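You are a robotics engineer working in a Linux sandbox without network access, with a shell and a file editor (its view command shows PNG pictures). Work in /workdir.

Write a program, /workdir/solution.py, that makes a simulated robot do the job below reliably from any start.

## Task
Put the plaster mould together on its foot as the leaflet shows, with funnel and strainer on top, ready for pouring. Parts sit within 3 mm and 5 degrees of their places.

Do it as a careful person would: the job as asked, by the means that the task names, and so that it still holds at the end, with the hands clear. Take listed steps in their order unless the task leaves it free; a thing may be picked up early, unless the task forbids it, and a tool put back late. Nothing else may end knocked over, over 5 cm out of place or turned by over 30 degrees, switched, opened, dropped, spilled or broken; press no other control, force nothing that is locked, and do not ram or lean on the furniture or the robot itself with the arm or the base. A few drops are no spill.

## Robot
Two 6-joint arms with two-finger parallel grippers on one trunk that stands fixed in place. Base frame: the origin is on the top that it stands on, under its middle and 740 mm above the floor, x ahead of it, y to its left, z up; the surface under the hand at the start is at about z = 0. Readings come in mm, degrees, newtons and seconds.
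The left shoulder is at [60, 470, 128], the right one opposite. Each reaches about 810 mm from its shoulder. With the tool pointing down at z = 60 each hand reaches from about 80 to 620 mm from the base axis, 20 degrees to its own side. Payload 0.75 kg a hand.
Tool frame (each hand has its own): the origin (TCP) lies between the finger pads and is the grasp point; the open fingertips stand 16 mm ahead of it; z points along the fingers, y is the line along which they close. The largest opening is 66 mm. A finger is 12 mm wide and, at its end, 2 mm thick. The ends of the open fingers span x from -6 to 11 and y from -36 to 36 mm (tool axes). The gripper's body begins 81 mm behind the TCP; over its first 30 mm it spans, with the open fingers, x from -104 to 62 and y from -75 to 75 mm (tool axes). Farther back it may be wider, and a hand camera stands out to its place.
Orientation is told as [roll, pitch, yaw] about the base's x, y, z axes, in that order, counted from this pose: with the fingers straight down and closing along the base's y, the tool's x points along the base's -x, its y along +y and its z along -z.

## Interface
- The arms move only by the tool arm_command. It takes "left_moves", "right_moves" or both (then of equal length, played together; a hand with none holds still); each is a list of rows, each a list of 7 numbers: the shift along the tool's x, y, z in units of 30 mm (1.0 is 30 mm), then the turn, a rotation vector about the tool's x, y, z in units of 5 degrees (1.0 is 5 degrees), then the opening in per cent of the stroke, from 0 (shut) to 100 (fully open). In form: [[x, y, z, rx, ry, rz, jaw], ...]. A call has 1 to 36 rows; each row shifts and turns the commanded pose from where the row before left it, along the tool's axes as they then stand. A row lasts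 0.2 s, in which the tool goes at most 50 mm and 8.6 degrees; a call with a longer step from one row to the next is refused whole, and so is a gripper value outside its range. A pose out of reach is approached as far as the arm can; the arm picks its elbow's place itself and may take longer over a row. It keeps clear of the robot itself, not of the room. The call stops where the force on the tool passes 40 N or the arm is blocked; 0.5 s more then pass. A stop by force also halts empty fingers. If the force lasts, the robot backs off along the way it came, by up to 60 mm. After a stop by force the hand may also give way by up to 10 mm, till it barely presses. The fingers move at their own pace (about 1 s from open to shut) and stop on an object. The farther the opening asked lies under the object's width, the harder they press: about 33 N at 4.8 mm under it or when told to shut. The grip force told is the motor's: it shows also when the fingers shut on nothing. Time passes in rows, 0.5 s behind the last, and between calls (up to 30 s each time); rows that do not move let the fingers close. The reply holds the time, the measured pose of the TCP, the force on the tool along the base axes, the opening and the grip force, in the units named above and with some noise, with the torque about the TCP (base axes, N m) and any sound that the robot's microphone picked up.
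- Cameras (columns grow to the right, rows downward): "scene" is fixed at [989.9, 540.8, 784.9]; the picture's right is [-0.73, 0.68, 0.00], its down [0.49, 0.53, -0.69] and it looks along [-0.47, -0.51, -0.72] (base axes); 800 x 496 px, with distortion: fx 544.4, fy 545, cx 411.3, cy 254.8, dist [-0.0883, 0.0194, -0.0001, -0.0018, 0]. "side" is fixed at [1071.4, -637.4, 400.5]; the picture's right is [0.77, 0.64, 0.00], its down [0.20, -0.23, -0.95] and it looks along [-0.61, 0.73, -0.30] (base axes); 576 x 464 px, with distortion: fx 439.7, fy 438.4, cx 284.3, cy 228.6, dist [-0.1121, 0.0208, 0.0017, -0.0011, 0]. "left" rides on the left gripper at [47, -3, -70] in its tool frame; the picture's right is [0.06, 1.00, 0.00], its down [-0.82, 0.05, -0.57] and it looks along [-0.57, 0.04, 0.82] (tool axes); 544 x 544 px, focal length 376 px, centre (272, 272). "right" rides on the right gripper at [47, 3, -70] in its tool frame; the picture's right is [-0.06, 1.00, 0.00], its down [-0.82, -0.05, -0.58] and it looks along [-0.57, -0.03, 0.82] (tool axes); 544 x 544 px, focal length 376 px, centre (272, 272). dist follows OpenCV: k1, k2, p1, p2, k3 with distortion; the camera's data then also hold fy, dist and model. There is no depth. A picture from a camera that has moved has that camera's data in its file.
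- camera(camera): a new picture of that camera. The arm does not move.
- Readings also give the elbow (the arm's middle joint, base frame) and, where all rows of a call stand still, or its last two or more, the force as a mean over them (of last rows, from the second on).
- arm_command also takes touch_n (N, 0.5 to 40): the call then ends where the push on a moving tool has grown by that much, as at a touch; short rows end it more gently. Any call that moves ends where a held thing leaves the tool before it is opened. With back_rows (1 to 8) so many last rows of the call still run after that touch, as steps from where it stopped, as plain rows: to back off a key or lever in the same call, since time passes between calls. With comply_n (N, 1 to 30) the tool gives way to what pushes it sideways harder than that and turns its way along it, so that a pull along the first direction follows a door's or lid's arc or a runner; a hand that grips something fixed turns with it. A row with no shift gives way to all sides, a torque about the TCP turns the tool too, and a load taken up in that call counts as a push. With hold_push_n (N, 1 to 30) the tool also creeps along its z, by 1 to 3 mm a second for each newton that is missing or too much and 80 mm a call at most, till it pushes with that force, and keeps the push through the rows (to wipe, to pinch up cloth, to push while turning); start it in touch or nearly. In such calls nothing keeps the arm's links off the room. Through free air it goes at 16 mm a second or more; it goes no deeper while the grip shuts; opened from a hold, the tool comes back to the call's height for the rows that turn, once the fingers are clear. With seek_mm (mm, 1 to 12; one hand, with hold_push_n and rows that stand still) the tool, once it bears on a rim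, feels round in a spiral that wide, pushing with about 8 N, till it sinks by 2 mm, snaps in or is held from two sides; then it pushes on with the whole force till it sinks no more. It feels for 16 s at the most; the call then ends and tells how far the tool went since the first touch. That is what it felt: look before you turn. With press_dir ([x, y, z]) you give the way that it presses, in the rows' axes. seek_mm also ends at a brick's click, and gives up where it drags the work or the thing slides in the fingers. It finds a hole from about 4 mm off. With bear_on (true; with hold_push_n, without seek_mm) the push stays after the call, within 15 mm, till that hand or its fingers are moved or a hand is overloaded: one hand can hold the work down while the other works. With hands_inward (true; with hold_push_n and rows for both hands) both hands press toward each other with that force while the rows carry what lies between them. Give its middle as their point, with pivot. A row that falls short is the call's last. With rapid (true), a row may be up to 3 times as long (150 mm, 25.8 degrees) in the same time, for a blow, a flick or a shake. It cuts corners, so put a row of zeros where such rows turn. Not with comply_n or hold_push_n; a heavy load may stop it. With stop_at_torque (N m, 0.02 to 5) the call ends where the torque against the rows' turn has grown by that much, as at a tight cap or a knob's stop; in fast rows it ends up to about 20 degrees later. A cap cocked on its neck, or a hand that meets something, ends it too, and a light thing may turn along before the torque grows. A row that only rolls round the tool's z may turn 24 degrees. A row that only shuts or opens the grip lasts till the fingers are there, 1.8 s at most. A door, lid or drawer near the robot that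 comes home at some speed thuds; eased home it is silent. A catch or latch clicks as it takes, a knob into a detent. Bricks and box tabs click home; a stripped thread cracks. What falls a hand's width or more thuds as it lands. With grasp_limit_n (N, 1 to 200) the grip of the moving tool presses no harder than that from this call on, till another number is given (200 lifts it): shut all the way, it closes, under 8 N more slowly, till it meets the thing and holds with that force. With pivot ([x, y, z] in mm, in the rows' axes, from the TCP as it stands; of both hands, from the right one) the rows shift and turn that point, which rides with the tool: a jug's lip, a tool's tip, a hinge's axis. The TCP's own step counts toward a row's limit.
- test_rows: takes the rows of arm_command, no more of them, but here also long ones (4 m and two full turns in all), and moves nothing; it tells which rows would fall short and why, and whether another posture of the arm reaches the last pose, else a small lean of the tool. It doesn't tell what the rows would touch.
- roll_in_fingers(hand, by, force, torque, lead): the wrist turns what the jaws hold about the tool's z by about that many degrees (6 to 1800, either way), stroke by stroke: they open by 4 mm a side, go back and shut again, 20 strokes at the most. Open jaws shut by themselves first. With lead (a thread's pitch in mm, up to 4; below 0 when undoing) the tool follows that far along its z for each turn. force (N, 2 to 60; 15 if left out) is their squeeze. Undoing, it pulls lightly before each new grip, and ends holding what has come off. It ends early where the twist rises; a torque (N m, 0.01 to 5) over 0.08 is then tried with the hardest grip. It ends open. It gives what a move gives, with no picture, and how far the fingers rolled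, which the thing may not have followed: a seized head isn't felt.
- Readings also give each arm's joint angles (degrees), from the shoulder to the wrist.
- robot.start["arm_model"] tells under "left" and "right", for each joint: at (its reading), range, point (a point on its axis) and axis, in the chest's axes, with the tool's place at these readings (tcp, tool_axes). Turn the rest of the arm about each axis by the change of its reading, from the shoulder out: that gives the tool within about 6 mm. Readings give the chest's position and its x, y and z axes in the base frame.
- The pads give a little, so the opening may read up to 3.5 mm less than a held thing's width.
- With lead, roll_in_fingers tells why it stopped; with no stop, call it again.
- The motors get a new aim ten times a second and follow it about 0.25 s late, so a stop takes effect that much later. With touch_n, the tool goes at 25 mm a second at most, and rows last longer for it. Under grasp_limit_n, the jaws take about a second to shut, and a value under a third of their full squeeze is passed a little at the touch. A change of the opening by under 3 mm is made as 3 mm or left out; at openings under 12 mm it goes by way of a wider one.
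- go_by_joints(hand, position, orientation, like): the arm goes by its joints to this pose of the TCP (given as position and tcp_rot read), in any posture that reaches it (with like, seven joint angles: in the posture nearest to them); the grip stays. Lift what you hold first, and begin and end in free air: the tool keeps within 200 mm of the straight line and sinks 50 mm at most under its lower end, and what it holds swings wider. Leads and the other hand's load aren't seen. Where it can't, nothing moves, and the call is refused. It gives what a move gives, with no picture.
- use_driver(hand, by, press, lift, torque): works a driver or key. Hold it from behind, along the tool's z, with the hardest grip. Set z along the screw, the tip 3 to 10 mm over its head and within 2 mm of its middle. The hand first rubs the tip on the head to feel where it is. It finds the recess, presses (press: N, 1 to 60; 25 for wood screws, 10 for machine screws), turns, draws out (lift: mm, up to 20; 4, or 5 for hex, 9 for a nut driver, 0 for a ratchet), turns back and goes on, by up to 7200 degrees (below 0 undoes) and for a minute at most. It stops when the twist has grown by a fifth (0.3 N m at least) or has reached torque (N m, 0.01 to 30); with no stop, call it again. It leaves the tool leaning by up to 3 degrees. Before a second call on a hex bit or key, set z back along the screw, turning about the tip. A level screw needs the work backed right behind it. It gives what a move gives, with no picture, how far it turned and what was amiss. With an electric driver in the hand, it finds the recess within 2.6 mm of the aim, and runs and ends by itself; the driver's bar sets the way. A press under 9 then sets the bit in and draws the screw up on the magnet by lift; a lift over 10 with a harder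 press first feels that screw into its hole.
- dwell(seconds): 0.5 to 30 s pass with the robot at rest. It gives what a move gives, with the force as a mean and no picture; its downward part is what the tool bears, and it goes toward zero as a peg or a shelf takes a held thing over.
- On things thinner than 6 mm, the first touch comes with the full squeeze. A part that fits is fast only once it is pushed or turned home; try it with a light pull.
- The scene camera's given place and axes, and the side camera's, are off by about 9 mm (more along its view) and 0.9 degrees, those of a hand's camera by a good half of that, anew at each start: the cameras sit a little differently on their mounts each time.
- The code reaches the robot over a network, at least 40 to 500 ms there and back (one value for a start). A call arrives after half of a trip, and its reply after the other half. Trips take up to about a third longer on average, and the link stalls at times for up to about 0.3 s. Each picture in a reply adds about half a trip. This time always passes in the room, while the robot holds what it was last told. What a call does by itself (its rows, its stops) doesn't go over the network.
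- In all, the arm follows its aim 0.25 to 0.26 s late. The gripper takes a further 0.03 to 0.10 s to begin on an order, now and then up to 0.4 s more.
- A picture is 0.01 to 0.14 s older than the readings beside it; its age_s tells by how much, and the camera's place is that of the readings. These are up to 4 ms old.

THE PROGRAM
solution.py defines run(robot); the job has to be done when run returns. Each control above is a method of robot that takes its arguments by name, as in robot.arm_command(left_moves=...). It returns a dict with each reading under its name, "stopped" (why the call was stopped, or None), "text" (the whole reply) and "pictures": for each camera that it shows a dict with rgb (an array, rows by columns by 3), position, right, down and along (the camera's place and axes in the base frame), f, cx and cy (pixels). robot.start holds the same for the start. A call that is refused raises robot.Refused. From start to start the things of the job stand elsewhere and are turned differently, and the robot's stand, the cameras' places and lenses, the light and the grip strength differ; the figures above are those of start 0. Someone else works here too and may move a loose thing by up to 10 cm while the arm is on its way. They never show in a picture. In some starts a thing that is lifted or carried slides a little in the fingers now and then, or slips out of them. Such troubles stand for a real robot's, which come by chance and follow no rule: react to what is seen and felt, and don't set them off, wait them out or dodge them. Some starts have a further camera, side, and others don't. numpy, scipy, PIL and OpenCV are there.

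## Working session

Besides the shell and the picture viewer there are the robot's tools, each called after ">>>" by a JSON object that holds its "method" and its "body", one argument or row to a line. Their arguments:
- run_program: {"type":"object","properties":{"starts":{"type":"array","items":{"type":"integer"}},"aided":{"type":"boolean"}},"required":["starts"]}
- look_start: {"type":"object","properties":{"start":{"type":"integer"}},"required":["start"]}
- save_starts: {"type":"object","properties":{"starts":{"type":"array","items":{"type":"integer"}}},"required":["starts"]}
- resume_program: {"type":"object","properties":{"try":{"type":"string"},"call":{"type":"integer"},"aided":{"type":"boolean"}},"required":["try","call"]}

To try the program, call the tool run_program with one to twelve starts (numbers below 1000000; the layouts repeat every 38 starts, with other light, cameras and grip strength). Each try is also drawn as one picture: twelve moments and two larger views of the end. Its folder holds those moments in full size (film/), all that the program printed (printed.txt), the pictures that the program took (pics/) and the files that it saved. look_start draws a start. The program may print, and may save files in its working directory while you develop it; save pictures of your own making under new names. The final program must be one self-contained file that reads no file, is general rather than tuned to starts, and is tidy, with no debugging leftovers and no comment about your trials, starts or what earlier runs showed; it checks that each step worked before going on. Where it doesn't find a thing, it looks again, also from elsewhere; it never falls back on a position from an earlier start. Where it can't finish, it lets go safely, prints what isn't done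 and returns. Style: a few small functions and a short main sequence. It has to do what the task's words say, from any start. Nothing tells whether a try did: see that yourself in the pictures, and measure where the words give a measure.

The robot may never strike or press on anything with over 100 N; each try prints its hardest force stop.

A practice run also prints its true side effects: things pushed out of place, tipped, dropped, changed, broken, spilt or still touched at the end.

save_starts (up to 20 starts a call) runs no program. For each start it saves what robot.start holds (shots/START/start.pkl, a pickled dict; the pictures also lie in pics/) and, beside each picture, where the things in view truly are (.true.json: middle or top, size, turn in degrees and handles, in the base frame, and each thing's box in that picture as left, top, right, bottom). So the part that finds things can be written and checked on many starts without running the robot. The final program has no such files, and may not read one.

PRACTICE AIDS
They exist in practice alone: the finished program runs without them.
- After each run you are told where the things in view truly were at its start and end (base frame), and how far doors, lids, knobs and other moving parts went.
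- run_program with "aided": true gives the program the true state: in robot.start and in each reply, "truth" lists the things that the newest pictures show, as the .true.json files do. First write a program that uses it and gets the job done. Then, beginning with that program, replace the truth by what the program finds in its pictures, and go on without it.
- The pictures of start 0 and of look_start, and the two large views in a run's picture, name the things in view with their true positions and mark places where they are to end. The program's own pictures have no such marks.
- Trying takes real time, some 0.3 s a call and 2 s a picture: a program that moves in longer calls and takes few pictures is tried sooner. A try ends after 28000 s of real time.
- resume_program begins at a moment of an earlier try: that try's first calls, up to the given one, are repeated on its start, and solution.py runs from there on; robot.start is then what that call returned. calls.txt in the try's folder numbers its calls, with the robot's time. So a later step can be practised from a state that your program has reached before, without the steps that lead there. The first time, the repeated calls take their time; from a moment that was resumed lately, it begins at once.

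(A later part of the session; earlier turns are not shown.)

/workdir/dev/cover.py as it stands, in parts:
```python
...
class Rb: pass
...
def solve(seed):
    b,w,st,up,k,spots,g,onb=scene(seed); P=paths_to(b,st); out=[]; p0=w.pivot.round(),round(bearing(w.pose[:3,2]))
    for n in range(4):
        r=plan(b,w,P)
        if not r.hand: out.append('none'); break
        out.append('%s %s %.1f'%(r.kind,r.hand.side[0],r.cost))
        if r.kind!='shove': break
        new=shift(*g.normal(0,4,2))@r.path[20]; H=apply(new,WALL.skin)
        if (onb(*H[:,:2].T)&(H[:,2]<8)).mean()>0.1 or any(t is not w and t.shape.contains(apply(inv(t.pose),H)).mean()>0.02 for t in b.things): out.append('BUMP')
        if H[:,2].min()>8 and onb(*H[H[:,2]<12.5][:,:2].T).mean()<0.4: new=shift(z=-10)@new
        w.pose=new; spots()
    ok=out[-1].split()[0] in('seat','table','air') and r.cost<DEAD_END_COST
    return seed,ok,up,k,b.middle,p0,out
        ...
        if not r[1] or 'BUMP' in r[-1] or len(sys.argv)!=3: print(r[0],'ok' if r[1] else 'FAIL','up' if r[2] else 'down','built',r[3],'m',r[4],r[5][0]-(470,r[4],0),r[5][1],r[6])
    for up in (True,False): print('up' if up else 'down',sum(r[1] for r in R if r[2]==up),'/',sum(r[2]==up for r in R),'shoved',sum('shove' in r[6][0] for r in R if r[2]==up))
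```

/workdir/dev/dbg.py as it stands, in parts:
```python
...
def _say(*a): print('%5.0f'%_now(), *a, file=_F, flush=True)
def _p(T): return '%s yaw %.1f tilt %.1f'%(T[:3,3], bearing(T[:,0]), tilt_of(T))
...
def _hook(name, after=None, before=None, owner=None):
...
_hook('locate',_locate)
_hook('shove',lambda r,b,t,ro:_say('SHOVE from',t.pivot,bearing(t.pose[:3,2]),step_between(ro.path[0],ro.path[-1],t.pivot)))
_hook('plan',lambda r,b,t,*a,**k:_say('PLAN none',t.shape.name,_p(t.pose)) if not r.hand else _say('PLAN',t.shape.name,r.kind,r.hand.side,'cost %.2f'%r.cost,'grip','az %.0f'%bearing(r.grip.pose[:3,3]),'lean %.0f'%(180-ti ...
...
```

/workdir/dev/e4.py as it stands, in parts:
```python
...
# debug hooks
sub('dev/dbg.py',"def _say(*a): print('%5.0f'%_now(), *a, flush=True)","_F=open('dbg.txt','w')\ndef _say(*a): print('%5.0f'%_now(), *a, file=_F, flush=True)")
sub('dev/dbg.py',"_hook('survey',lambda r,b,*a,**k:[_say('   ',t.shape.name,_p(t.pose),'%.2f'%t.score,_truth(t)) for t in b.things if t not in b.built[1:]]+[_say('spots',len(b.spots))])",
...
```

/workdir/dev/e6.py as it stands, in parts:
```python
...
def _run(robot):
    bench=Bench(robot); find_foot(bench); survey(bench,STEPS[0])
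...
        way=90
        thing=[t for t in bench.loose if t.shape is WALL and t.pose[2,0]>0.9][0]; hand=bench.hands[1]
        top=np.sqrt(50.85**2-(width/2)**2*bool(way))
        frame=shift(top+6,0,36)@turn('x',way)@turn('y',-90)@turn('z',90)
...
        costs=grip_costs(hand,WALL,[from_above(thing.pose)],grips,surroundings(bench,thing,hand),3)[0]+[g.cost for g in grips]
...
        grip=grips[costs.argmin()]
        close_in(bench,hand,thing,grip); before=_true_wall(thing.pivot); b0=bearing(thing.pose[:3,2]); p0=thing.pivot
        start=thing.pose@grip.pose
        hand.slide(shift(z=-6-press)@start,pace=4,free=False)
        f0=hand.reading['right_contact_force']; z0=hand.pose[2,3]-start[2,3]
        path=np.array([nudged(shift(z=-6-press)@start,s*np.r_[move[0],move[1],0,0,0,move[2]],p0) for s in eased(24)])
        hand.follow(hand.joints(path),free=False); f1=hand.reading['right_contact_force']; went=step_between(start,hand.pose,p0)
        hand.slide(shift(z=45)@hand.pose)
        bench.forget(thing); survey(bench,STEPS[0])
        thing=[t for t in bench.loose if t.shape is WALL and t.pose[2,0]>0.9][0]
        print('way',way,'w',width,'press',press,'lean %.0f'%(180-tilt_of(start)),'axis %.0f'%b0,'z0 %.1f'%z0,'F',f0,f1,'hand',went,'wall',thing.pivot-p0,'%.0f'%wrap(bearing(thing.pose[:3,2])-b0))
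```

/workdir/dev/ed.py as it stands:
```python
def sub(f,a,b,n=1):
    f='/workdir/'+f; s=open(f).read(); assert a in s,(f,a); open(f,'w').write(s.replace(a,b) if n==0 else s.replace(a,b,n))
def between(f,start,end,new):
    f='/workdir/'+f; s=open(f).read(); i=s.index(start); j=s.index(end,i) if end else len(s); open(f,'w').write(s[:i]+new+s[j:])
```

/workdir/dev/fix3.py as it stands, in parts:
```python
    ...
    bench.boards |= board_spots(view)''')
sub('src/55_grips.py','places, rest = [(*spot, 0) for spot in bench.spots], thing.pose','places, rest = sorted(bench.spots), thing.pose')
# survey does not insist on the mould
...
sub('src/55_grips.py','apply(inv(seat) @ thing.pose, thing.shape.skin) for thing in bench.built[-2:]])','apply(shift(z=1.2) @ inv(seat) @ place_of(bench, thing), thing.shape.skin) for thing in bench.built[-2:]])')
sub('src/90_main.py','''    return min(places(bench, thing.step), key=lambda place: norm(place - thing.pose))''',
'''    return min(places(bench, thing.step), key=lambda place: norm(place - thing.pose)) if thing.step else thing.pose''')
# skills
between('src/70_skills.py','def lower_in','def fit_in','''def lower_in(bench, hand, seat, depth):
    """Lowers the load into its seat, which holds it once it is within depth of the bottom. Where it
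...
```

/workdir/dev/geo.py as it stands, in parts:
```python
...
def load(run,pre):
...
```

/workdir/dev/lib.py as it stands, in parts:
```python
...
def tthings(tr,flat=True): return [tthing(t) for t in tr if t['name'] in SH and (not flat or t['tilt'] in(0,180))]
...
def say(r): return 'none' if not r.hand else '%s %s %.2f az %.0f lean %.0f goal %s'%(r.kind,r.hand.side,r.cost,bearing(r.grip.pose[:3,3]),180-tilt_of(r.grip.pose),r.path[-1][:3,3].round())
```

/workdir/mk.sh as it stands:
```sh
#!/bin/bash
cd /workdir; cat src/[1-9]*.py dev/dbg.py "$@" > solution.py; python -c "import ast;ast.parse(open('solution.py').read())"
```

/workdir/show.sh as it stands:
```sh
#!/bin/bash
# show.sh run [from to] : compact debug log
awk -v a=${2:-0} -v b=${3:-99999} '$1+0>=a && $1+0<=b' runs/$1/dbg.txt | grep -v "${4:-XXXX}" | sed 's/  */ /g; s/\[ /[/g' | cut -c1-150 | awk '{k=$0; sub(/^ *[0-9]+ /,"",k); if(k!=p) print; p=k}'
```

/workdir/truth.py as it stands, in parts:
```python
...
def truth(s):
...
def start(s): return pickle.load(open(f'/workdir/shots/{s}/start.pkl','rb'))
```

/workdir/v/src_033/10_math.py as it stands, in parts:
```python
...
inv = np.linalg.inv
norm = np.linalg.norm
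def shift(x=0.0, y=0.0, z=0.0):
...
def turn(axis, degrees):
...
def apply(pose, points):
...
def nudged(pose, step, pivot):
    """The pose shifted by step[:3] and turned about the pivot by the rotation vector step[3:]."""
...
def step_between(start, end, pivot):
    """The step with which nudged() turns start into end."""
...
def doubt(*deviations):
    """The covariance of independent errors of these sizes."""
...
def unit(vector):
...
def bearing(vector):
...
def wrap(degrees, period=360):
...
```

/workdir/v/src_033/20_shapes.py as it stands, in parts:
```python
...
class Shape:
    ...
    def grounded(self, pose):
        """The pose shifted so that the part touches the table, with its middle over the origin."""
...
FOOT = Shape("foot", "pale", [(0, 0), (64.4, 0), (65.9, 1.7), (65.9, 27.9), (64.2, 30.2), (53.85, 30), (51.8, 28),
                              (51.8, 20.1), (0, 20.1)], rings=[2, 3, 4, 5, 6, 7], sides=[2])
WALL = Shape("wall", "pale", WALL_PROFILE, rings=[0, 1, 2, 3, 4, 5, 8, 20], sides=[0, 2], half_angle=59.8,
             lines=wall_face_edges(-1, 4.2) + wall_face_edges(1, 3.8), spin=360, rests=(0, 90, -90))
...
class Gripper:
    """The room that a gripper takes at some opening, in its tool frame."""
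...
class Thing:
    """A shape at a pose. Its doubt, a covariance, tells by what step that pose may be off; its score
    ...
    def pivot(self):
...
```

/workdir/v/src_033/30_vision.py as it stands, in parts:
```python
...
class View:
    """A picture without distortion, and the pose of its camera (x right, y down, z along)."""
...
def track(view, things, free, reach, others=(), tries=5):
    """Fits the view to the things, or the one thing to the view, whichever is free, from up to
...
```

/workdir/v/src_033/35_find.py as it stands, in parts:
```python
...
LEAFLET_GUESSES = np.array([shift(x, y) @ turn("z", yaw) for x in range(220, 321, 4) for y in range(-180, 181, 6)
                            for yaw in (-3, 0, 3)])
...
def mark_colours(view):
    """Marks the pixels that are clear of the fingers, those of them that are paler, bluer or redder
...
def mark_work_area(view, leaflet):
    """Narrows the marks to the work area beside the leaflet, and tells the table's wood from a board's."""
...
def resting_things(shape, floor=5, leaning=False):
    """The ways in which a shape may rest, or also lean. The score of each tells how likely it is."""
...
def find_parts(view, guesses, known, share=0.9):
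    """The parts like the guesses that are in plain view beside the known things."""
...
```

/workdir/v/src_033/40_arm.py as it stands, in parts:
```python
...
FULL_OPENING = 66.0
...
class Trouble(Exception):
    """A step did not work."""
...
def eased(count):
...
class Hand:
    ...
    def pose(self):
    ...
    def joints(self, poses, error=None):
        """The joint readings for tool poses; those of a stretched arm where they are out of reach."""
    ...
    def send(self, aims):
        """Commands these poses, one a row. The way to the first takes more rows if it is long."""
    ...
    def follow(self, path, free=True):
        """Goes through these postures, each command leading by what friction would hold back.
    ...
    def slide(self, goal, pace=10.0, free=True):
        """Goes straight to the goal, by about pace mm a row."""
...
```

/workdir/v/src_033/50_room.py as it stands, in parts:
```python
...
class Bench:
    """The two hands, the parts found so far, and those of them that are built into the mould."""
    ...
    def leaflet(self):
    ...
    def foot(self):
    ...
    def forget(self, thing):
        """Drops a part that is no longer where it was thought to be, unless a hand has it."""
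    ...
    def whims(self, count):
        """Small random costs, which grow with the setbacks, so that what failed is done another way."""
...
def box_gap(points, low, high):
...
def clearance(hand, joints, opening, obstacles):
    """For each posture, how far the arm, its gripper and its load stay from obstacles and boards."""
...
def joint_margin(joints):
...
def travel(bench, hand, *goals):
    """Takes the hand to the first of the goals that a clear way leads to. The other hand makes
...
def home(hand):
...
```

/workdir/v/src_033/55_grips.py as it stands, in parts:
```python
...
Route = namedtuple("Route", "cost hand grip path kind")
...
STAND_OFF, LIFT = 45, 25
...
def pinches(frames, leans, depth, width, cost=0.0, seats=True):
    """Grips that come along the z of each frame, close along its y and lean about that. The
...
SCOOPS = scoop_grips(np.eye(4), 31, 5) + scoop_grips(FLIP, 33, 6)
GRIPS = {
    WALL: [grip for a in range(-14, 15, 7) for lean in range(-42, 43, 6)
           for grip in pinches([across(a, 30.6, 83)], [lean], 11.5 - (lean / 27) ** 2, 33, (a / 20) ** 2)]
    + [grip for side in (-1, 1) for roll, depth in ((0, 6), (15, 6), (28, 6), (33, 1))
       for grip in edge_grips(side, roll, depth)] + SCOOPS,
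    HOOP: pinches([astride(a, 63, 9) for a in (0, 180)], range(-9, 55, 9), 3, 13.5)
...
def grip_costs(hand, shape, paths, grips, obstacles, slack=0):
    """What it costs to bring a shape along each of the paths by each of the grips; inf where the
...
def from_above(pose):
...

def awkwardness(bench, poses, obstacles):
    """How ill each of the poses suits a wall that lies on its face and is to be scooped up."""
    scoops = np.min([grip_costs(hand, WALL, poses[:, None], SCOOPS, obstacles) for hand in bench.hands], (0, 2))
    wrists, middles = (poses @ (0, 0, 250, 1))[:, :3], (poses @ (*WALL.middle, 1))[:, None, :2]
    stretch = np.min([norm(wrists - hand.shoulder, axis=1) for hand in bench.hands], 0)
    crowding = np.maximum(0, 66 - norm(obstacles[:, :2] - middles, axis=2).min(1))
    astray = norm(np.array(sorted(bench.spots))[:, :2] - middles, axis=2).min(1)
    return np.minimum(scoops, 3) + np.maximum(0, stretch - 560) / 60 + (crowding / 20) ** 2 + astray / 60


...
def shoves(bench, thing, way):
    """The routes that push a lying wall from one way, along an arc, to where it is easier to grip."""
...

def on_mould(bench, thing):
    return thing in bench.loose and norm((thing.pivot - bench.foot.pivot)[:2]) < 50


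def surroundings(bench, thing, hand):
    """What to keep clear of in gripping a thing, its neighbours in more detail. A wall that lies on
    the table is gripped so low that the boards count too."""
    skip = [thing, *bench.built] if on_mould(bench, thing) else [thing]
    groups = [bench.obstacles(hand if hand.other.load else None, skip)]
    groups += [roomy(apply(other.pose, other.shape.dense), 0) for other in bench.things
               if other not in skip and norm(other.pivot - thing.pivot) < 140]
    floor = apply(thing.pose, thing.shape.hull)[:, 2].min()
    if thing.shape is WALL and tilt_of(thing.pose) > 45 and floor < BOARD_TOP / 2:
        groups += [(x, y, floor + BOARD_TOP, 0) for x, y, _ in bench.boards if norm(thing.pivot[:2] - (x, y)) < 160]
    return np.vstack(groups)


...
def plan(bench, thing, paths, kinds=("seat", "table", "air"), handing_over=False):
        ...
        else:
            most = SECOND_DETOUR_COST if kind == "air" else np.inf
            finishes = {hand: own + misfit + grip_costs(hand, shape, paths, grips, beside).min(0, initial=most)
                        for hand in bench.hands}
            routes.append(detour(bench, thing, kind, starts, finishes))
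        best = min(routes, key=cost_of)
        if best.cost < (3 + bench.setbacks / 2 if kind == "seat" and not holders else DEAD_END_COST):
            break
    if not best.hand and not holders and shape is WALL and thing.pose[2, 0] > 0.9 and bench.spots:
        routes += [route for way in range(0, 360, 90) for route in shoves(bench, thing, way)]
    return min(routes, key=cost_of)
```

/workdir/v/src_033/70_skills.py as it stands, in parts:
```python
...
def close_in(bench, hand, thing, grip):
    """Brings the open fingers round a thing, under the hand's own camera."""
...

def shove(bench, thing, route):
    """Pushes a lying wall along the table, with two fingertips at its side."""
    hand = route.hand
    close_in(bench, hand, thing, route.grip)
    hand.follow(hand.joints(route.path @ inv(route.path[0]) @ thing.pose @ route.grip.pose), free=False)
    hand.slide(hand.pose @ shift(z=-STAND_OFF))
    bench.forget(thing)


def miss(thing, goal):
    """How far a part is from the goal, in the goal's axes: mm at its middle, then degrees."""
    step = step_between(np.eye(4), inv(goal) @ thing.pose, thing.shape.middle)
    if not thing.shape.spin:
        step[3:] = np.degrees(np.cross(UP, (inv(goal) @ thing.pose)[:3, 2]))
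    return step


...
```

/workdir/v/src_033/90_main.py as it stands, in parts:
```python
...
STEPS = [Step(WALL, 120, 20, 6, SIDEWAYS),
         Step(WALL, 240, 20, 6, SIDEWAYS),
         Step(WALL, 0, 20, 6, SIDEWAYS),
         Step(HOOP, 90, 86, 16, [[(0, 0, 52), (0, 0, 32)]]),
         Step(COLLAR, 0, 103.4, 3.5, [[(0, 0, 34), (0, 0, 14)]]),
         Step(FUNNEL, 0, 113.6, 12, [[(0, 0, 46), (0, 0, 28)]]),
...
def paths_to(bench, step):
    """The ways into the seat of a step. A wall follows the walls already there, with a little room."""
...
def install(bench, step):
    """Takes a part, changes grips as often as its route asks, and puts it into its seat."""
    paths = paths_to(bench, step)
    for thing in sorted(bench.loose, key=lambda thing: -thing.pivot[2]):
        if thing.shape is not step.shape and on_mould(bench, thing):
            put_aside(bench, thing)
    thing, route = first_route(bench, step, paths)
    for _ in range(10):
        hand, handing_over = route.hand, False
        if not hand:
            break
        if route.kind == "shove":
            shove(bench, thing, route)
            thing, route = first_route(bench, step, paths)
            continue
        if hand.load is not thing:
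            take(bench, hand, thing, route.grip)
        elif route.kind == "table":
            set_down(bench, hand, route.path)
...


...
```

```bash
cd /workdir && diff -rq src v/src_033; python - <<'E'
import sys; sys.path.insert(0,'dev')
from ed import *
sub('dev/e6.py',"for way,width,press,move in [(0,50,14,(-60,0,0)),(90,50,14,(-50,0,0)),(0,56,24,(60,0,30)),(90,60,24,(-60,0,-30)),(0,56,8,(60,0,0)),(90,30,16,(-60,0,30))]:",
 "for lean,width,press,move in [(0,56,12,(-70,0,60)),(0,56,12,(-60,0,0)),(0,56,12,(60,0,0)),(0,40,12,(-60,0,0)),(30,56,12,(60,0,0)),(30,56,12,(-60,0,0)),(0,56,12,(0,0,-40)),(40,56,14,(40,0,-30))]:\n        way=90")
sub('dev/e6.py',"grips=pinches([frame],range(-30,31,10),0,width-16)","grips=pinches([frame],(-lean,lean),0,width-16)")
sub('dev/e6.py',"        grip=grips[costs.argmin()]\n","        if np.isinf(costs.min()): print('no grip',lean); continue\n        grip=grips[costs.argmin()]\n")
E
./mk.sh dev/e6.py
```

```text
(no output)
```

>>> {"method": "run_program", "body": {
  "starts": [31,19],
  "aided": true
}}

```text
start 31: the program ran to its end; ended at 374 s after 136 calls; force stops 0; side effects: none; picture: runs/035_start31/film.png
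truly, at the start (base frame, mm): mould foot middle [470.0, -10.0, 15.0], turned 90.0 degrees; mould wall middle [567.0, -483.0, 20.0], turned 1.0 degrees; mould wall middle [497.0, -249.0, 55.0], turned -170.0 degrees; mould wall middle [394.0, -347.0, 55.0], turned 50.0 degrees; mould hoop middle [590.0, 245.0, 19.0], turned 100.0 degrees; pouring collar middle [510.0, 350.0, 25.0], turned 90.0 degrees; slip funnel middle [460.0, 225.0, 42.0], turned 180.0 degrees; slip strainer middle [314.0, 394.0, 16.0], turned 71.0 degrees; mould leaflet middle [190.0, -10.0, 133.0], turned 90.0 degrees; mould fittings board middle [495.0, 280.0, 5.0], turned 90.0 degrees; mould wall board middle [495.0, -300.0, 5.0], turned 90.0 degrees
truly, at the end (base frame, mm): mould foot middle [470.0, -10.0, 15.0], turned 90.0 degrees; mould wall middle [529.0, -470.0, 20.0], turned 64.0 degrees; mould wall middle [497.0, -249.0, 55.0], turned -170.0 degrees; mould wall middle [394.0, -347.0, 55.0], turned 50.0 degrees; mould hoop middle [590.0, 245.0, 19.0], turned 100.0 degrees; pouring collar middle [510.0, 350.0, 25.0], turned 90.0 degrees; slip funnel middle [460.0, 225.0, 42.0], turned 180.0 degrees; slip strainer middle [314.0, 394.0, 16.0], turned 71.0 degrees; mould fittings board middle [495.0, 280.0, 5.0], turned 90.0 degrees; mould wall board middle [495.0, -300.0, 5.0], turned 90.0 degrees
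way 90 w 56 press 12 lean 2 axis -89 z0 -7.0 F [0.2, 0.2, 20.4] [12.9, -0.4, 4.7] hand [-62.3   1.9  -5.8  -0.7  -2.4  59.5] wall [-65.7   0.2  -1.3] 49
way 90 w 56 press 12 lean 2 axis -40 z0 -6.9 F [-4.9, 1.3, 25.9] [11.8, 0.3, 7.0] hand [-50.5   1.1  -6.2   0.3  -2.3  -0.1] wall [-39.5  -2.3  -2. ] 11
way 90 w 56 press 12 lean 5 axis -29 z0 -7.6 F [-10.6, -0.5, 27.2] [-18.3, -0.2, 18.4] hand [61.7 -0.5 -6.9 -0.  -1.   0.1] wall [56.2  3.3 -0.1] 0
way 90 w 40 press 12 lean 3 axis -28 z0 -7.5 F [-2.5, 0.3, 22.6] [12.5, 1.3, 6.6] hand [-51.5   2.8  -6.9   0.4  -2.    0.2] wall [-33.6  -2.4  -1.8] 8
way 90 w 56 press 12 lean 29 axis -20 z0 -4.2 F [-2.3, 0.3, 23.4] [-22.3, -0.2, 17.4] hand [57.7 -8.  -5.1 -1.3  0.3 -2.3] wall [25.6  0.6 -0.1] 8
way 90 w 56 press 12 lean 30 axis -13 z0 -4.4 F [-6.9, 0.9, 21.4] [6.6, 2.1, 1.4] hand [-51.9   6.5  -6.2   0.6  -2.3   0.3] wall [-16.9   4.4  -1. ] 8
way 90 w 56 press 12 lean 1 axis -5 z0 -7.2 F [-4.8, -0.7, 22.2] [-4.4, -0.9, 17.6] hand [  7.9  -1.3  -4.2   0.1  -2.  -37.6] wall [-0.4  4.8 -1. ] -11
way 90 w 56 press 14 lean 40 axis -16 z0 -4.3 F [-5.4, -1.1, 15.6] [-15.1, -5.1, 17.9] hand [ 44.5 -11.6  -5.9  -1.   -0.9 -29.7] wall [20.5 11.3 -1.1] -9

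start 19: the program ran to its end; ended at 253 s after 83 calls; force stops 0; side effects: none; picture: runs/035_start19/film.png
truly, at the start (base frame, mm): mould foot middle [473.0, -13.0, 15.0], turned 91.0 degrees; mould wall middle [576.0, -484.0, 20.0], turned 24.0 degrees; mould wall middle [497.0, -249.0, 55.0], turned -170.0 degrees; mould wall middle [394.0, -347.0, 55.0], turned 50.0 degrees; mould hoop middle [619.0, 355.0, 19.0], turned 82.0 degrees; pouring collar middle [510.0, 350.0, 25.0], turned 90.0 degrees; slip funnel middle [460.0, 225.0, 42.0], turned 180.0 degrees; slip strainer middle [404.0, 365.0, 21.0], turned 93.0 degrees; mould leaflet middle [169.0, 16.0, 133.0], turned 92.0 degrees; mould fittings board middle [495.0, 280.0, 5.0], turned 90.0 degrees; mould wall board middle [495.0, -300.0, 5.0], turned 90.0 degrees
truly, at the end (base frame, mm): mould foot middle [473.0, -13.0, 15.0], turned 91.0 degrees; mould wall middle [549.0, -480.0, 20.0], turned 81.0 degrees; mould wall middle [497.0, -249.0, 55.0], turned -170.0 degrees; mould wall middle [394.0, -347.0, 55.0], turned 50.0 degrees; mould hoop middle [619.0, 355.0, 19.0], turned 82.0 degrees; pouring collar middle [510.0, 350.0, 25.0], turned 90.0 degrees; slip funnel middle [460.0, 225.0, 42.0], turned 180.0 degrees; slip strainer middle [404.0, 365.0, 21.0], turned 93.0 degrees; mould wall board middle [495.0, -300.0, 5.0], turned 90.0 degrees; mould fittings board middle [495.0, 280.0, 5.0], turned 90.0 degrees; mould leaflet middle [169.0, 16.0, 133.0], turned 92.0 degrees
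way 90 w 56 press 12 lean 2 axis -67 z0 -6.0 F [-1.6, 0.2, 21.9] [13.0, 0.5, 5.3] hand [-61.9   4.4  -6.   -0.7  -2.4  59.5] wall [-59.1   2.7  -3.1] 46
way 90 w 56 press 12 lean 1 axis -22 z0 -7.1 F [-1.2, -0.6, 21.8] [11.5, 1.6, 5.3] hand [-52.1   2.9  -7.    0.2  -2.   -0.1] wall [-30.2  -0.3  -3.2] 5
way 90 w 56 press 12 lean 1 axis -17 z0 -7.3 F [-4.6, 0.3, 22.7] [-17.3, -0.9, 16.4] hand [60.4 -1.5 -6.9 -0.3 -0.8 -0.5] wall [46.5  2.5 -3.2] 1
way 90 w 40 press 12 lean 1 axis -16 z0 -8.2 F [-0.7, 0.3, 18.4] [12.1, 0.8, 5.9] hand [-53.    3.7  -8.6   0.2  -1.8  -0. ] wall [-16.9  -5.8  -5.2] 6
^^^^^^^^^^^
  File "solution.py", line 1859, in new
    r = old(*a, **k)
  File "solution.py", line 794, in follow
    self.send(self.links(np.array(aims), AS_READ)[1])
    ~~~~~~~~~^^^^^^^^^^^^^^^^^^^^^^^^^^^^^^^^^^^^^^^^
  File "solution.py", line 785, in send
    raise Trouble(self.reading["stopped"].split(";")[0])
<run_path>.Trouble: stopped in row 4 (right hand): the held thing left the tool
```

```bash
cd /workdir && ls runs/033_start305/pics | sed -n 124,130p; cat runs/033_start305/pics/231_left.json | head -c 600; cat > dev/s305.py <<'E'
from cover import *
import json
def s305():
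    rb=Rb();rb.start=start(1);b=Bench(rb);TR=truth(1);T=tthings(TR,True);b.things=T
    b.built=[t for t in T if t.shape is FOOT];b.foot.pose=shift(*b.foot.pose[:3,3]);b.middle=m=b.foot.pose[1,3]
    l=[t for t in TR if 'leaflet' in t['name']][0]; b.votes=-norm(LEAFLET_GUESSES[:,:2,3]-(l['centre'][0]+96.5,l['centre'][1]),axis=1)-abs(LEAFLET_GUESSES[:,1,0])
    onb=lambda x,y,e=0:(abs(x-495)<120+e)&(abs(abs(y-m)-290)<160+e)
    b.boards={(x,y,0) for x in range(340,661,10) for y in range(-560,561,10) if onb(x,y)}
    for h in b.hands:
        p=home(h);h.reading=dict(h.reading);h.reading[h.side+'_position']=p[:3,3];h.reading[h.side+'_tcp_rot']=Rotation.from_matrix(p[:3,:3]*[-1,1,-1]).as_euler('xyz',degrees=True)
    W=[t for t in T if t.shape is WALL]
    for t,st in zip(W[:2],STEPS): t.pose=paths_to(b,st)[0][-1];t.step=st;b.built.append(t)
    f='/workdir/runs/033_start305/pics/231_left'
    v=View(dict(json.load(open(f+'.json')),rgb=cv2.imread(f+'.png')[...,::-1])); v.doubt=doubt(10,10,10,3,3,3)
    v.blockers=[Thing(Gripper(66,1.5),inv(b.hands[0].mount))]
    s=track(v,b.built,v,45,b.built); mark_colours(v); mark_work_area(v,b.leaflet)
    F=find_parts(v,list(resting_things(WALL,leaning=True)),b.built); w=W[2]; w.pose=F[0].pose
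    O=np.vstack([apply(t.pose,t.shape.hull)[::5,:2] for t in T])
    b.spots={(x,y,0) for x in range(340,661,20) for y in range(-560,561,20) if not onb(x,y,47) and x>b.leaflet[0,3]+55-100*(abs(y-m)>290) and norm(O-(x,y),axis=1).min()>47}
    print('view',s,'wall',w.pivot,F[0].score,w.pose[:3,:3])
    return b,w
if __name__=='__main__':
    b,w=s305(); pickle.dump(w.pose,open('w305.pkl','wb'))
    for way in range(0,360,90): print(way,[round(r.cost,1) for r in shoves(b,w,way)])
    far=np.array([[0,0,9000,0.]])
    for h in b.hands: print(h.side,np.isfinite(grip_costs(h,WALL,[from_above(w.pose)],GRIPS[WALL],far)).sum(),np.isfinite(grip_costs(h,WALL,[from_above(w.pose)],GRIPS[WALL],surroundings(b,w,h))).sum())
E
cd dev; python s305.py
```

```text
227_left.png
231_left.json
231_left.png
236_left.json
236_left.png
240_left.json
240_left.png
{"position": [465.7, 53.7, 416.7], "right": [-0.2888, -0.9573, 0.0091], "down": [-0.9414, 0.2822, -0.1851], "along": [0.1747, -0.0621, -0.9826], "f": 376.2, "cx": 272.0, "cy": 272.0, "age_s": 0.029}view 0.4908761487446082 wall [544.3   35.61  30.44] 0.8544110672010214 [[ 0.25  0.1   0.96]
 [-0.28 -0.95  0.17]
 [ 0.93 -0.31 -0.21]]
0 [np.float64(inf), np.float64(inf)]
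90 [np.float64(inf), np.float64(inf)]
180 [np.float64(inf), np.float64(inf)]
270 [np.float64(inf), np.float64(inf)]
left 0 0
right 1 0
```

```bash
cd /workdir && python - <<'E'
import sys; sys.path.insert(0,'dev')
from ed import *
between('src/55_grips.py','def awkwardness(','def on_mould(','''def lying_costs(bench, lies, floor, obstacles):
    """What it costs to scoop up a wall that lies on its face at each x, y and yaw."""
    poses = np.array([[shift(x, y, floor) @ turn("z", yaw) @ WALL.rests[2]] for x, y, yaw in lies])
    return np.min([grip_costs(hand, WALL, poses, SCOOPS, obstacles) for hand in bench.hands], (0, 2))


def awkwardness(bench, thing, lies, obstacles):
    """How ill each x, y and yaw suits a wall on its face: at worst, how far it is from one that suits."""
    spots = sorted(bench.spots, key=lambda spot: norm(thing.pivot - spot))[:80:2]
    goals = np.array([(x, y, yaw) for x, y, _ in spots for yaw in range(0, 360, 15)])
    ways = goals - lies[:, None]
    onwards = norm(ways[..., :2], axis=2) / 50 + abs(wrap(ways[..., 2])) / 30 + lying_costs(bench, goals, 0, obstacles)
    return np.minimum(onwards.min(1).clip(0, 20) + 1.5, lying_costs(bench, lies, floor_under(thing), obstacles))


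def harmless(path, obstacles):
    """Whether a lying wall comes no closer to the obstacles along a path than is safe or than it is."""
    gaps = [box_gap(apply(inv(pose), obstacles[:, :3])[:, 1:], (-44, 0), (44, 90)).min() for pose in path]
    return min(gaps) > min(gaps[0] - 1, 5)


def drags(bench, thing):
    """Each hand's route that drags a wall on its face toward where it can be scooped up."""
    obstacles, yaw = surroundings(bench, thing, bench.hands[0]), bearing(-thing.pose[:3, 2])
    moves = np.array([(*apply(turn("z", yaw + way + bend * length / 2), (length, 0, 0)), 0, 0, bend * length)
                      for way in range(0, 360, 30) for length in (40, 70) for bend in (-1, -0.5, 0, 0.5, 1)])
    paths = np.array([[nudged(thing.pose, share * move, thing.pivot) for share in np.linspace(0, 1, 7)]
                      for move in moves])
    safe = [harmless(path, obstacles) for path in paths]
    lies = [(*thing.pivot[:2], yaw) + share * move[[0, 1, 5]] for move in moves[safe] for share in (0.6, 0.8, 0.95)]
    effort = awkwardness(bench, thing, np.array(lies), obstacles).reshape(-1, 3).sum(1) + bench.whims(sum(safe))
    paths = paths[safe]
    for hand in bench.hands:
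        rolls = hand.joints(paths[:, [0, -1], None] @ np.array([grip.pose for grip in DRAGS]))[..., 5]
        before = grip_costs(hand, WALL, [from_above(thing.pose)], DRAGS, obstacles) + [grip.cost for grip in DRAGS]
        during = np.maximum(*(grip_costs(hand, WALL, part, DRAGS, obstacles) for part in (paths[:, :4], paths)))
        costs = np.where(abs(rolls[:, 1] - rolls[:, 0]) < 180, before + during + effort[:, None], np.inf)
        path, grip = np.unravel_index(costs.argmin(), costs.shape)
        yield Route(costs.min(), hand, DRAGS[grip], paths[path], "drag")


def floor_under(thing):
    return apply(thing.pose, thing.shape.hull)[:, 2].min()


''')
sub('src/55_grips.py','''    floor = apply(thing.pose, thing.shape.hull)[:, 2].min()
''','''    floor = floor_under(thing)
''')
sub('src/55_grips.py','if norm(thing.pivot[:2] - (x, y)) < 160]','if norm(thing.pivot[:2] - (x, y)) < 220]')
sub('src/55_grips.py','''thing.pose[2, 0] > 0.9 and bench.spots:
        routes += [route for way in range(0, 360, 90) for route in shoves(bench, thing, way)]
''','''thing.pose[2, 0] > 0.75 and bench.spots:
        routes += drags(bench, thing)
''')
sub('src/55_grips.py','''GRIPS = {
''','''DRAGS = [grip for roll in (-24, -12, 0, 12, 24) for z in (18, 36, 54) for grip in pinches(
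    [turn("z", roll) @ shift(46, 0, z) @ turn("y", -90)], range(-45, 46, 15), 0, 46, abs(roll) / 20 + abs(z - 36) / 50)]
GRIPS = {
''')
between('src/70_skills.py','def shove(','def miss(','''def drag(bench, thing, route):
    """Moves a wall that lies on its face, pressing on it with the fingertips astride its back."""
    hand = route.hand
    close_in(bench, hand, thing, route.grip)
    bench.forget(thing)
    pressing = thing.pose @ shift(-19) @ route.grip.pose
    hand.slide(pressing, pace=4, free=False)
    move = step_between(route.path[0], route.path[-1], thing.pivot)
    hand.follow(hand.joints(np.array([nudged(pressing, share * move, thing.pivot) for share in eased(24)])), free=False)
    hand.opening = FULL_OPENING
    hand.slide(shift(z=STAND_OFF) @ hand.pose)


''')
sub('src/90_main.py','''        if route.kind == "shove":
            shove(bench, thing, route)''','''        if route.kind == "drag":
            drag(bench, thing, route)''')
sub('dev/dbg.py',"_hook('shove',lambda r,b,t,ro:_say('SHOVE from'","_hook('drag',lambda r,b,t,ro:_say('SHOVE from'")
sub('dev/cover.py',"r.kind!='shove'","r.kind!='drag'")
sub('dev/cover.py',"new=shift(*g.normal(0,4,2))@r.path[20]","mv=step_between(r.path[0],r.path[-1],w.pivot); ax=unit(w.pose[:3,2]*[1,1,0]); mv[:3]=0.93*mv[:3]-0.35*ax*(ax@mv[:3]); mv[5]*=0.8; new=shift(*g.normal(0,3,2))@nudged(w.pose,mv,w.pivot)")
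sub('dev/cover.py',"for n in range(4):","for n in range(7):")
sub('dev/cover.py',"'shove' in","'drag' in")
sub('dev/s305.py',"    for way in range(0,360,90): print(way,[round(r.cost,1) for r in shoves(b,w,way)])\n","    t0=time.time(); print([(say(r),step_between(r.path[0],r.path[-1],w.pivot)) for r in drags(b,w)],time.time()-t0)\n")
E
cd dev; python - <<'E'
from lib import *
a=shift(46,0,36)@turn('x',90)@turn('y',-90)@turn('z',90); print(a); print(shift(46,0,36)@turn('y',-90))
E
python s305.py; time python cover.py 2000 2040 | tail -14 | cut -c1-170;  python cover.py 2500 2540 | tail -24 | cut -c1-170
```

```text
[[ 0. -0. -1. 46.]
 [ 0.  1. -0.  0.]
 [ 1.  0.  0. 36.]
 [ 0.  0.  0.  1.]]
[[ 0.  0. -1. 46.]
 [ 0.  1.  0.  0.]
 [ 1.  0.  0. 36.]
 [ 0.  0.  0.  1.]]
view 0.4908761487446082 wall [544.3   35.61  30.44] 0.8544110672010214 [[ 0.25  0.1   0.96]
 [-0.28 -0.95  0.17]
 [ 0.93 -0.31 -0.21]]
[('drag left inf az -24 lean 45 goal [477. -61.  12.]', array([-49.58, -49.41,   0.  ,   0.  ,  -0.  ,  70.  ])), ('drag right 16.02 az 24 lean 120 goal [572.  56.  12.]', array([ 69.38,  -9.26,   0.  ,   0.  ,  -0.  , -35.  ]))] 4.610187292098999
left 0 0
right 1 0
2025 FAIL down built 2 m -13.0 [122. -73.  21.] -157 ['drag r 17.9', 'drag r 25.1', 'drag r 20.8', 'drag r 14.2', 'drag r 19.4', 'drag r 15.3', 'drag r 24.8']
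2036 FAIL down built 2 m 90.0 [  87. -273.   31.] 129 ['table r 27.9']
up 0 / 0 shoved 0
down 38 / 40 shoved 19
2502 FAIL down built 2 m -10.0 [146.  16.  21.] 16 ['none']
2522 FAIL down built 2 m -10.0 [116.  55.  21.] 33 ['drag l 19.6', 'drag l 19.5', 'drag l 17.6', 'none']
2523 FAIL down built 2 m -10.0 [142.  41.  21.] 11 ['drag l 29.0', 'none']
up 0 / 0 shoved 0
down 37 / 40 shoved 36
real	1m20.303s
user	2m33.800s
sys	0m0.468s
```

```bash
cd /workdir && ./mk.sh && python dev/unused.py; awk 'length>120' src/*.py; cp -r src v/src_036
```

```text
once ['run']
undefined set()
long adjust 34
long plan 28
```

>>> {"method": "run_program", "body": {
  "starts": [305,19,31,34],
  "aided": true
}}

```text
start 305: the program ran to its end; ended at 786 s after 326 calls; force stops 0; side effects: none; picture: runs/036_start305/film.png
truly, at the start (base frame, mm): mould foot middle [470.0, 90.0, 15.0], turned 90.0 degrees; mould wall middle [520.0, -300.0, 55.0], turned 70.0 degrees; mould wall middle [497.0, -149.0, 55.0], turned -170.0 degrees; mould wall middle [394.0, -247.0, 55.0], turned 50.0 degrees; mould hoop middle [590.0, 345.0, 19.0], turned 100.0 degrees; pouring collar middle [510.0, 450.0, 25.0], turned 90.0 degrees; slip funnel middle [460.0, 325.0, 42.0], turned 180.0 degrees; slip strainer middle [328.0, 452.0, 19.0], turned 111.0 degrees; mould leaflet middle [170.0, 103.0, 133.0], turned 91.0 degrees; mould fittings board middle [495.0, 380.0, 5.0], turned 90.0 degrees; mould wall board middle [495.0, -200.0, 5.0], turned 90.0 degrees
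truly, at the end (base frame, mm): mould foot middle [470.0, 90.0, 15.0], turned 90.0 degrees; mould wall middle [499.0, 90.0, 65.0], turned -61.0 degrees; mould wall middle [455.0, 115.0, 65.0], turned 59.0 degrees; mould wall middle [457.0, 64.0, 65.0], turned 179.0 degrees; mould hoop middle [470.0, 90.0, 95.0], turned 89.0 degrees; pouring collar middle [470.0, 90.0, 119.0], turned 90.0 degrees; slip funnel middle [471.0, 90.0, 146.0], turned 13.0 degrees; slip strainer middle [471.0, 115.0, 178.0], turned 89.0 degrees; mould fittings board middle [495.0, 380.0, 5.0], turned 90.0 degrees; mould wall board middle [495.0, -200.0, 5.0], turned 90.0 degrees; mould leaflet middle [170.0, 103.0, 133.0], turned 91.0 degrees
Trouble: the wall is not where it was
Trouble: the strainer is not where it was
The mould is ready for pouring.

start 19: the program ran to its end; ended at 663 s after 272 calls; force stops 0; side effects: none; picture: runs/036_start19/film.png
truly, at the start (base frame, mm): mould foot middle [473.0, -13.0, 15.0], turned 91.0 degrees; mould wall middle [576.0, -484.0, 20.0], turned 24.0 degrees; mould wall middle [497.0, -249.0, 55.0], turned -170.0 degrees; mould wall middle [394.0, -347.0, 55.0], turned 50.0 degrees; mould hoop middle [619.0, 355.0, 19.0], turned 82.0 degrees; pouring collar middle [510.0, 350.0, 25.0], turned 90.0 degrees; slip funnel middle [460.0, 225.0, 42.0], turned 180.0 degrees; slip strainer middle [404.0, 365.0, 21.0], turned 93.0 degrees; mould leaflet middle [169.0, 16.0, 133.0], turned 92.0 degrees; mould fittings board middle [495.0, 280.0, 5.0], turned 90.0 degrees; mould wall board middle [495.0, -300.0, 5.0], turned 90.0 degrees
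truly, at the end (base frame, mm): mould foot middle [473.0, -13.0, 15.0], turned 91.0 degrees; mould wall middle [502.0, -10.0, 65.0], turned -59.0 degrees; mould wall middle [458.0, 12.0, 65.0], turned 61.0 degrees; mould wall middle [461.0, -38.0, 65.0], turned -180.0 degrees; mould hoop middle [474.0, -12.0, 95.0], turned -91.0 degrees; pouring collar middle [474.0, -12.0, 119.0], turned 90.0 degrees; slip funnel middle [474.0, -11.0, 146.0], turned 3.0 degrees; slip strainer middle [474.0, 14.0, 178.0], turned 91.0 degrees; mould wall board middle [495.0, -300.0, 5.0], turned 90.0 degrees; mould fittings board middle [495.0, 280.0, 5.0], turned 90.0 degrees
Trouble: the hoop does not lie as it seemed
The mould is ready for pouring.

start 31: the program ran to its end; ended at 823 s after 326 calls; force stops 0; side effects: none; picture: runs/036_start31/film.png
truly, at the start (base frame, mm): mould foot middle [470.0, -10.0, 15.0], turned 90.0 degrees; mould wall middle [567.0, -483.0, 20.0], turned 1.0 degrees; mould wall middle [497.0, -249.0, 55.0], turned -170.0 degrees; mould wall middle [394.0, -347.0, 55.0], turned 50.0 degrees; mould hoop middle [590.0, 245.0, 19.0], turned 100.0 degrees; pouring collar middle [510.0, 350.0, 25.0], turned 90.0 degrees; slip funnel middle [460.0, 225.0, 42.0], turned 180.0 degrees; slip strainer middle [314.0, 394.0, 16.0], turned 71.0 degrees; mould leaflet middle [190.0, -10.0, 133.0], turned 90.0 degrees; mould fittings board middle [495.0, 280.0, 5.0], turned 90.0 degrees; mould wall board middle [495.0, -300.0, 5.0], turned 90.0 degrees
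truly, at the end (base frame, mm): mould foot middle [470.0, -10.0, 15.0], turned 90.0 degrees; mould wall middle [499.0, -8.0, 65.0], turned -59.0 degrees; mould wall middle [454.0, 14.0, 65.0], turned 60.0 degrees; mould wall middle [457.0, -36.0, 65.0], turned -180.0 degrees; mould hoop middle [470.0, -10.0, 95.0], turned 90.0 degrees; pouring collar middle [470.0, -9.0, 119.0], turned 124.0 degrees; slip funnel middle [470.0, -9.0, 146.0], turned 62.0 degrees; slip strainer middle [471.0, 17.0, 178.0], turned 91.0 degrees; mould wall board middle [495.0, -300.0, 5.0], turned 90.0 degrees; mould fittings board middle [495.0, 280.0, 5.0], turned 90.0 degrees
Trouble: the wall cannot be brought over its seat
Trouble: the wall is not where it was
Trouble: stopped in row 6 (left hand): the held thing left the tool
The mould is ready for pouring.

start 34: the program ran to its end; ended at 678 s after 290 calls; force stops 0; side effects: none; picture: runs/036_start34/film.png
truly, at the start (base frame, mm): mould foot middle [470.0, 40.0, 15.0], turned 90.0 degrees; mould wall middle [544.0, -427.0, 20.0], turned -31.0 degrees; mould wall middle [497.0, -199.0, 55.0], turned -170.0 degrees; mould wall middle [394.0, -297.0, 55.0], turned 50.0 degrees; mould hoop middle [590.0, 295.0, 19.0], turned 100.0 degrees; pouring collar middle [510.0, 400.0, 25.0], turned 90.0 degrees; slip funnel middle [460.0, 275.0, 42.0], turned 180.0 degrees; slip strainer middle [370.0, 452.0, 21.0], turned 48.0 degrees; mould leaflet middle [190.0, 40.0, 133.0], turned 90.0 degrees; mould fittings board middle [495.0, 330.0, 5.0], turned 90.0 degrees; mould wall board middle [495.0, -250.0, 5.0], turned 90.0 degrees
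truly, at the end (base frame, mm): mould foot middle [470.0, 40.0, 15.0], turned 90.0 degrees; mould wall middle [499.0, 42.0, 65.0], turned -59.0 degrees; mould wall middle [454.0, 65.0, 65.0], turned 60.0 degrees; mould wall middle [457.0, 13.0, 65.0], turned -180.0 degrees; mould hoop middle [471.0, 40.0, 95.0], turned 90.0 degrees; pouring collar middle [470.0, 39.0, 119.0], turned 90.0 degrees; slip funnel middle [469.0, 39.0, 146.0], turned 47.0 degrees; slip strainer middle [469.0, 66.0, 178.0], turned 90.0 degrees; mould fittings board middle [495.0, 330.0, 5.0], turned 90.0 degrees; mould wall board middle [495.0, -250.0, 5.0], turned 90.0 degrees
The mould is ready for pouring.
```

```bash
cd /workdir && for s in 305 19 31 34; do echo == $s; grep "SHOVE\|PLAN wall drag\|TROUBLE\|STOPPED\|truetilt \(8\|9\)[0-9]" runs/036_start$s/dbg.txt | grep -v " sight\|collar\|funnel \[" | sed 's/  */ /g' | cut -c1-150; done; echo; ./show.sh 036_start31 0 9999 "jaw\|survey" | grep -B32 "cannot be brought" | cut -c1-140
```

```text
== 305
 221 TROUBLE the wall is not where it was call 75
 685 TROUBLE the strainer is not where it was call 280
== 19
 51 wall [ 552.7 -441.2 -9.8] yaw 128.9 tilt 89.1 0.94 est-true [-1.7 1.5 -1.1] yaw 44.9 truetilt 89
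 187 PLAN wall drag right cost 1.42 grip az 0 lean 90 goal [ 549.7 -461.5 -9.8] yaw 88.9 tilt 89.1 call 69
 222 SHOVE from [ 569.2 -484.5 23.1] -67.51308337700611 [-34.8 -20.7 0. -0. -0. -40. ]
 228 wall [ 552.6 -446.9 -8.3] yaw 158.2 tilt 89.6 0.83 est-true [-2.7 2. -0. ] yaw 102.2 truetilt 89
 346 TROUBLE the hoop does not lie as it seemed call 133
== 31
 66 wall [ 559.7 -436.2 -10.8] yaw 148.0 tilt 89.5 0.88 est-true [-0.3 5. -2.4] yaw 87.0 truetilt 89
 129 TROUBLE the wall cannot be brought over its seat call 34
 232 TROUBLE the wall is not where it was call 80
 247 wall [ 557. -440.3 -11.2] yaw 141.5 tilt 89.6 0.90 est-true [-3.2 0.9 -2.8] yaw 80.5 truetilt 89
 462 STOPPED arm_command stopped in row 6 (left hand): the held thing left the tool; the commanded pose is now the measured one
 464 TROUBLE stopped in row 6 (left hand): the held thing left the tool call 182
== 34
 77 wall [ 563. -393. -11.8] yaw 105.5 tilt 89.0 0.85 est-true [-5. 5.2 -3. ] yaw 76.5 truetilt 89

 12 locate 2 right [0. -0.1 -0. -0.2 1.5 -0.4 0.3 1.1 0.8] [0.66]
 66 foot [461.9 -13. 0. ] yaw 0.0 tilt 0.0 0.63 est-true [0. 0. -0.1] yaw 0.0 truetilt 0
 66 hoop [580.2 243.4 8.1] yaw 100.6 tilt 0.4 0.81 est-true [-1.6 1.3 -2. ] yaw 0.6 truetilt 0
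 66 funnel [450.8 223. 73.7] yaw -180.0 tilt 179.9 0.82 est-true [-1.1 0.9 -0.4] yaw 0.0 truetilt 180
 66 wall [494.6 -222.6 9.9] yaw -109.3 tilt 0.1 0.82 est-true [-2. 2.3 -0.2] yaw 0.7 truetilt 0
 66 collar [499.6 348. 9.3] yaw -0.0 tilt 0.0 0.80 est-true [-2.3 1. -0.5] yaw 0.0 truetilt 0
 66 strainer [296.3 364.7 2.2] yaw 71.1 tilt 11.0 0.81 est-true [-2.9 -0.7 -5. ] yaw 0.1 truetilt 12
 66 wall [394.7 -374.1 9.3] yaw 110.9 tilt 0.1 0.67 est-true [-2.7 1.6 -0.8] yaw 0.9 truetilt 0
 66 wall [559.7 -436.2 -10.8] yaw 148.0 tilt 89.5 0.88 est-true [-0.3 5. -2.4] yaw 87.0 truetilt 89
 66 PLAN wall seat right cost 1.23 grip az 3 lean 24 goal [461.7 -12.6 20. ] yaw 120.0 tilt 0.0 call 16
 83 sight 8 wall 0.87 moved [3.2 0.2 1.6 0.7 0.6 0.3] est-true [1.2 2.5 1.5] yaw 1.0 truetilt 0
 87 sight 9 wall 0.86 moved [0.5 0.6 0.1 0.8 -0.3 -0. ] est-true [1.7 3.1 1.6] yaw 1.0 truetilt 0
 89 sight 10 wall 0.84 moved [0.1 0.1 -0. 0.4 -0.4 -0.1] est-true [1.8 3.2 1.6] yaw 0.9 truetilt 0
 94 sight 11 wall 0.86 moved [-0.4 -0.1 -0.3 0.5 0.2 0.5] est-true [2.3 3.6 1.6] yaw 0.8 truetilt 1
 94 PLAN wall seat right cost 0.21 grip az 3 lean 24 goal [461.7 -12.6 20. ] yaw 120.0 tilt 0.0 call 27
 129 locate 12 left [-0.4 -0.2 0.7 1.7 1.7 1.6 0. -5.9 -0.7] [0.74]
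 129 sight 13 wall 0.79 moved [2.9 -0.7 -2.1 1.9 -7.7 -1.8] est-true [0.3 -0.3 0.2] yaw -0.9 truetilt 9
 129 at [-45.5 24.9 49.3] yaw 118.1 tilt 8.5 w 31.3 trim [-0. -0.1 0. 0. 0.2 -0.1]
 129 TROUBLE the wall cannot be brought over its seat call 34
```

```bash
cd /workdir && cat > dev/drop2.py <<'E'


# ================= fault injection: topple a wall near the foot, walls only
del STEPS[3:]
INJ=dict(k=None,done=False)
def _topple(b,h,path,step):
    if INJ['k'] is None:
        INJ['rng']=np.random.default_rng(int(abs(sum(b.robot.start['left_position'])*100+b.robot.start['pictures']['left']['rgb'].sum())))
        INJ['k']=int(INJ['rng'].integers(3))
    if INJ['done'] or len(b.built)-1<INJ['k']: return
    g=INJ['rng']; INJ['done']=True; thing=h.load; obstacles=b.obstacles(h)
    for _ in range(3000):
        place=apply(shift(*b.foot.pivot[:2])@turn('z',g.uniform(0,360)),(g.uniform(*INJ_RADIUS),0,0))
        pose=shift(place[0],place[1],g.uniform(*INJ_HEIGHT))@turn('z',g.uniform(0,360))@WALL.grounded(turn('y',INJ_TILT(g))@turn('z',g.normal(0,15)))
        q=h.joints(pose@h.grasp)
        if joint_margin(q)<3 or clearance(h,q[None],50,obstacles)[0]<8 or place[0]>585: continue
        try: travel(b,h,pose@h.grasp); break
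        except Trouble: pass
    h.opening=60; h.send(np.array([h.aim]*8)); h.opening=0
    _say('INJECT drop wall',_p(pose),thing.pivot-b.foot.pivot)
    raise Trouble('injected: the held thing left the tool')
_hook('fit_in',None,_topple)
INJ_RADIUS,INJ_HEIGHT=(75,135),(12,45)
INJ_TILT=lambda g: -g.uniform(25,40) if g.random()<0.8 else g.uniform(25,40)
E
./mk.sh dev/drop2.py; cat > dev/sum2.sh <<'E'
#!/bin/bash
for d in /workdir/runs/$1_start*; do echo "== $(basename $d) $(tail -1 $d/dbg.txt | sed 's/  */ /g') | $(tail -1 $d/printed.txt | cut -c1-60)"; awk '/INJECT drop/{f=1} f' $d/dbg.txt | grep "TROUBLE\|SOUND\|SHOVE\|PLAN\|  wall \[.*tilt \(1[0-9][0-9]\|[2-9][0-9]\)\." | grep -v "injected\|PLAN wall seat" | sed 's/  */ /g; s/TROUBLE //; s/\[ /[/g; s/ grip az.*//; s/ call [0-9]*//; s/ yaw [-0-9.]* truetilt/ tt/' | cut -c1-105 | uniq -f1 | head -${2:-9}; done
E
chmod +x dev/sum2.sh
```

```text
(no output)
```

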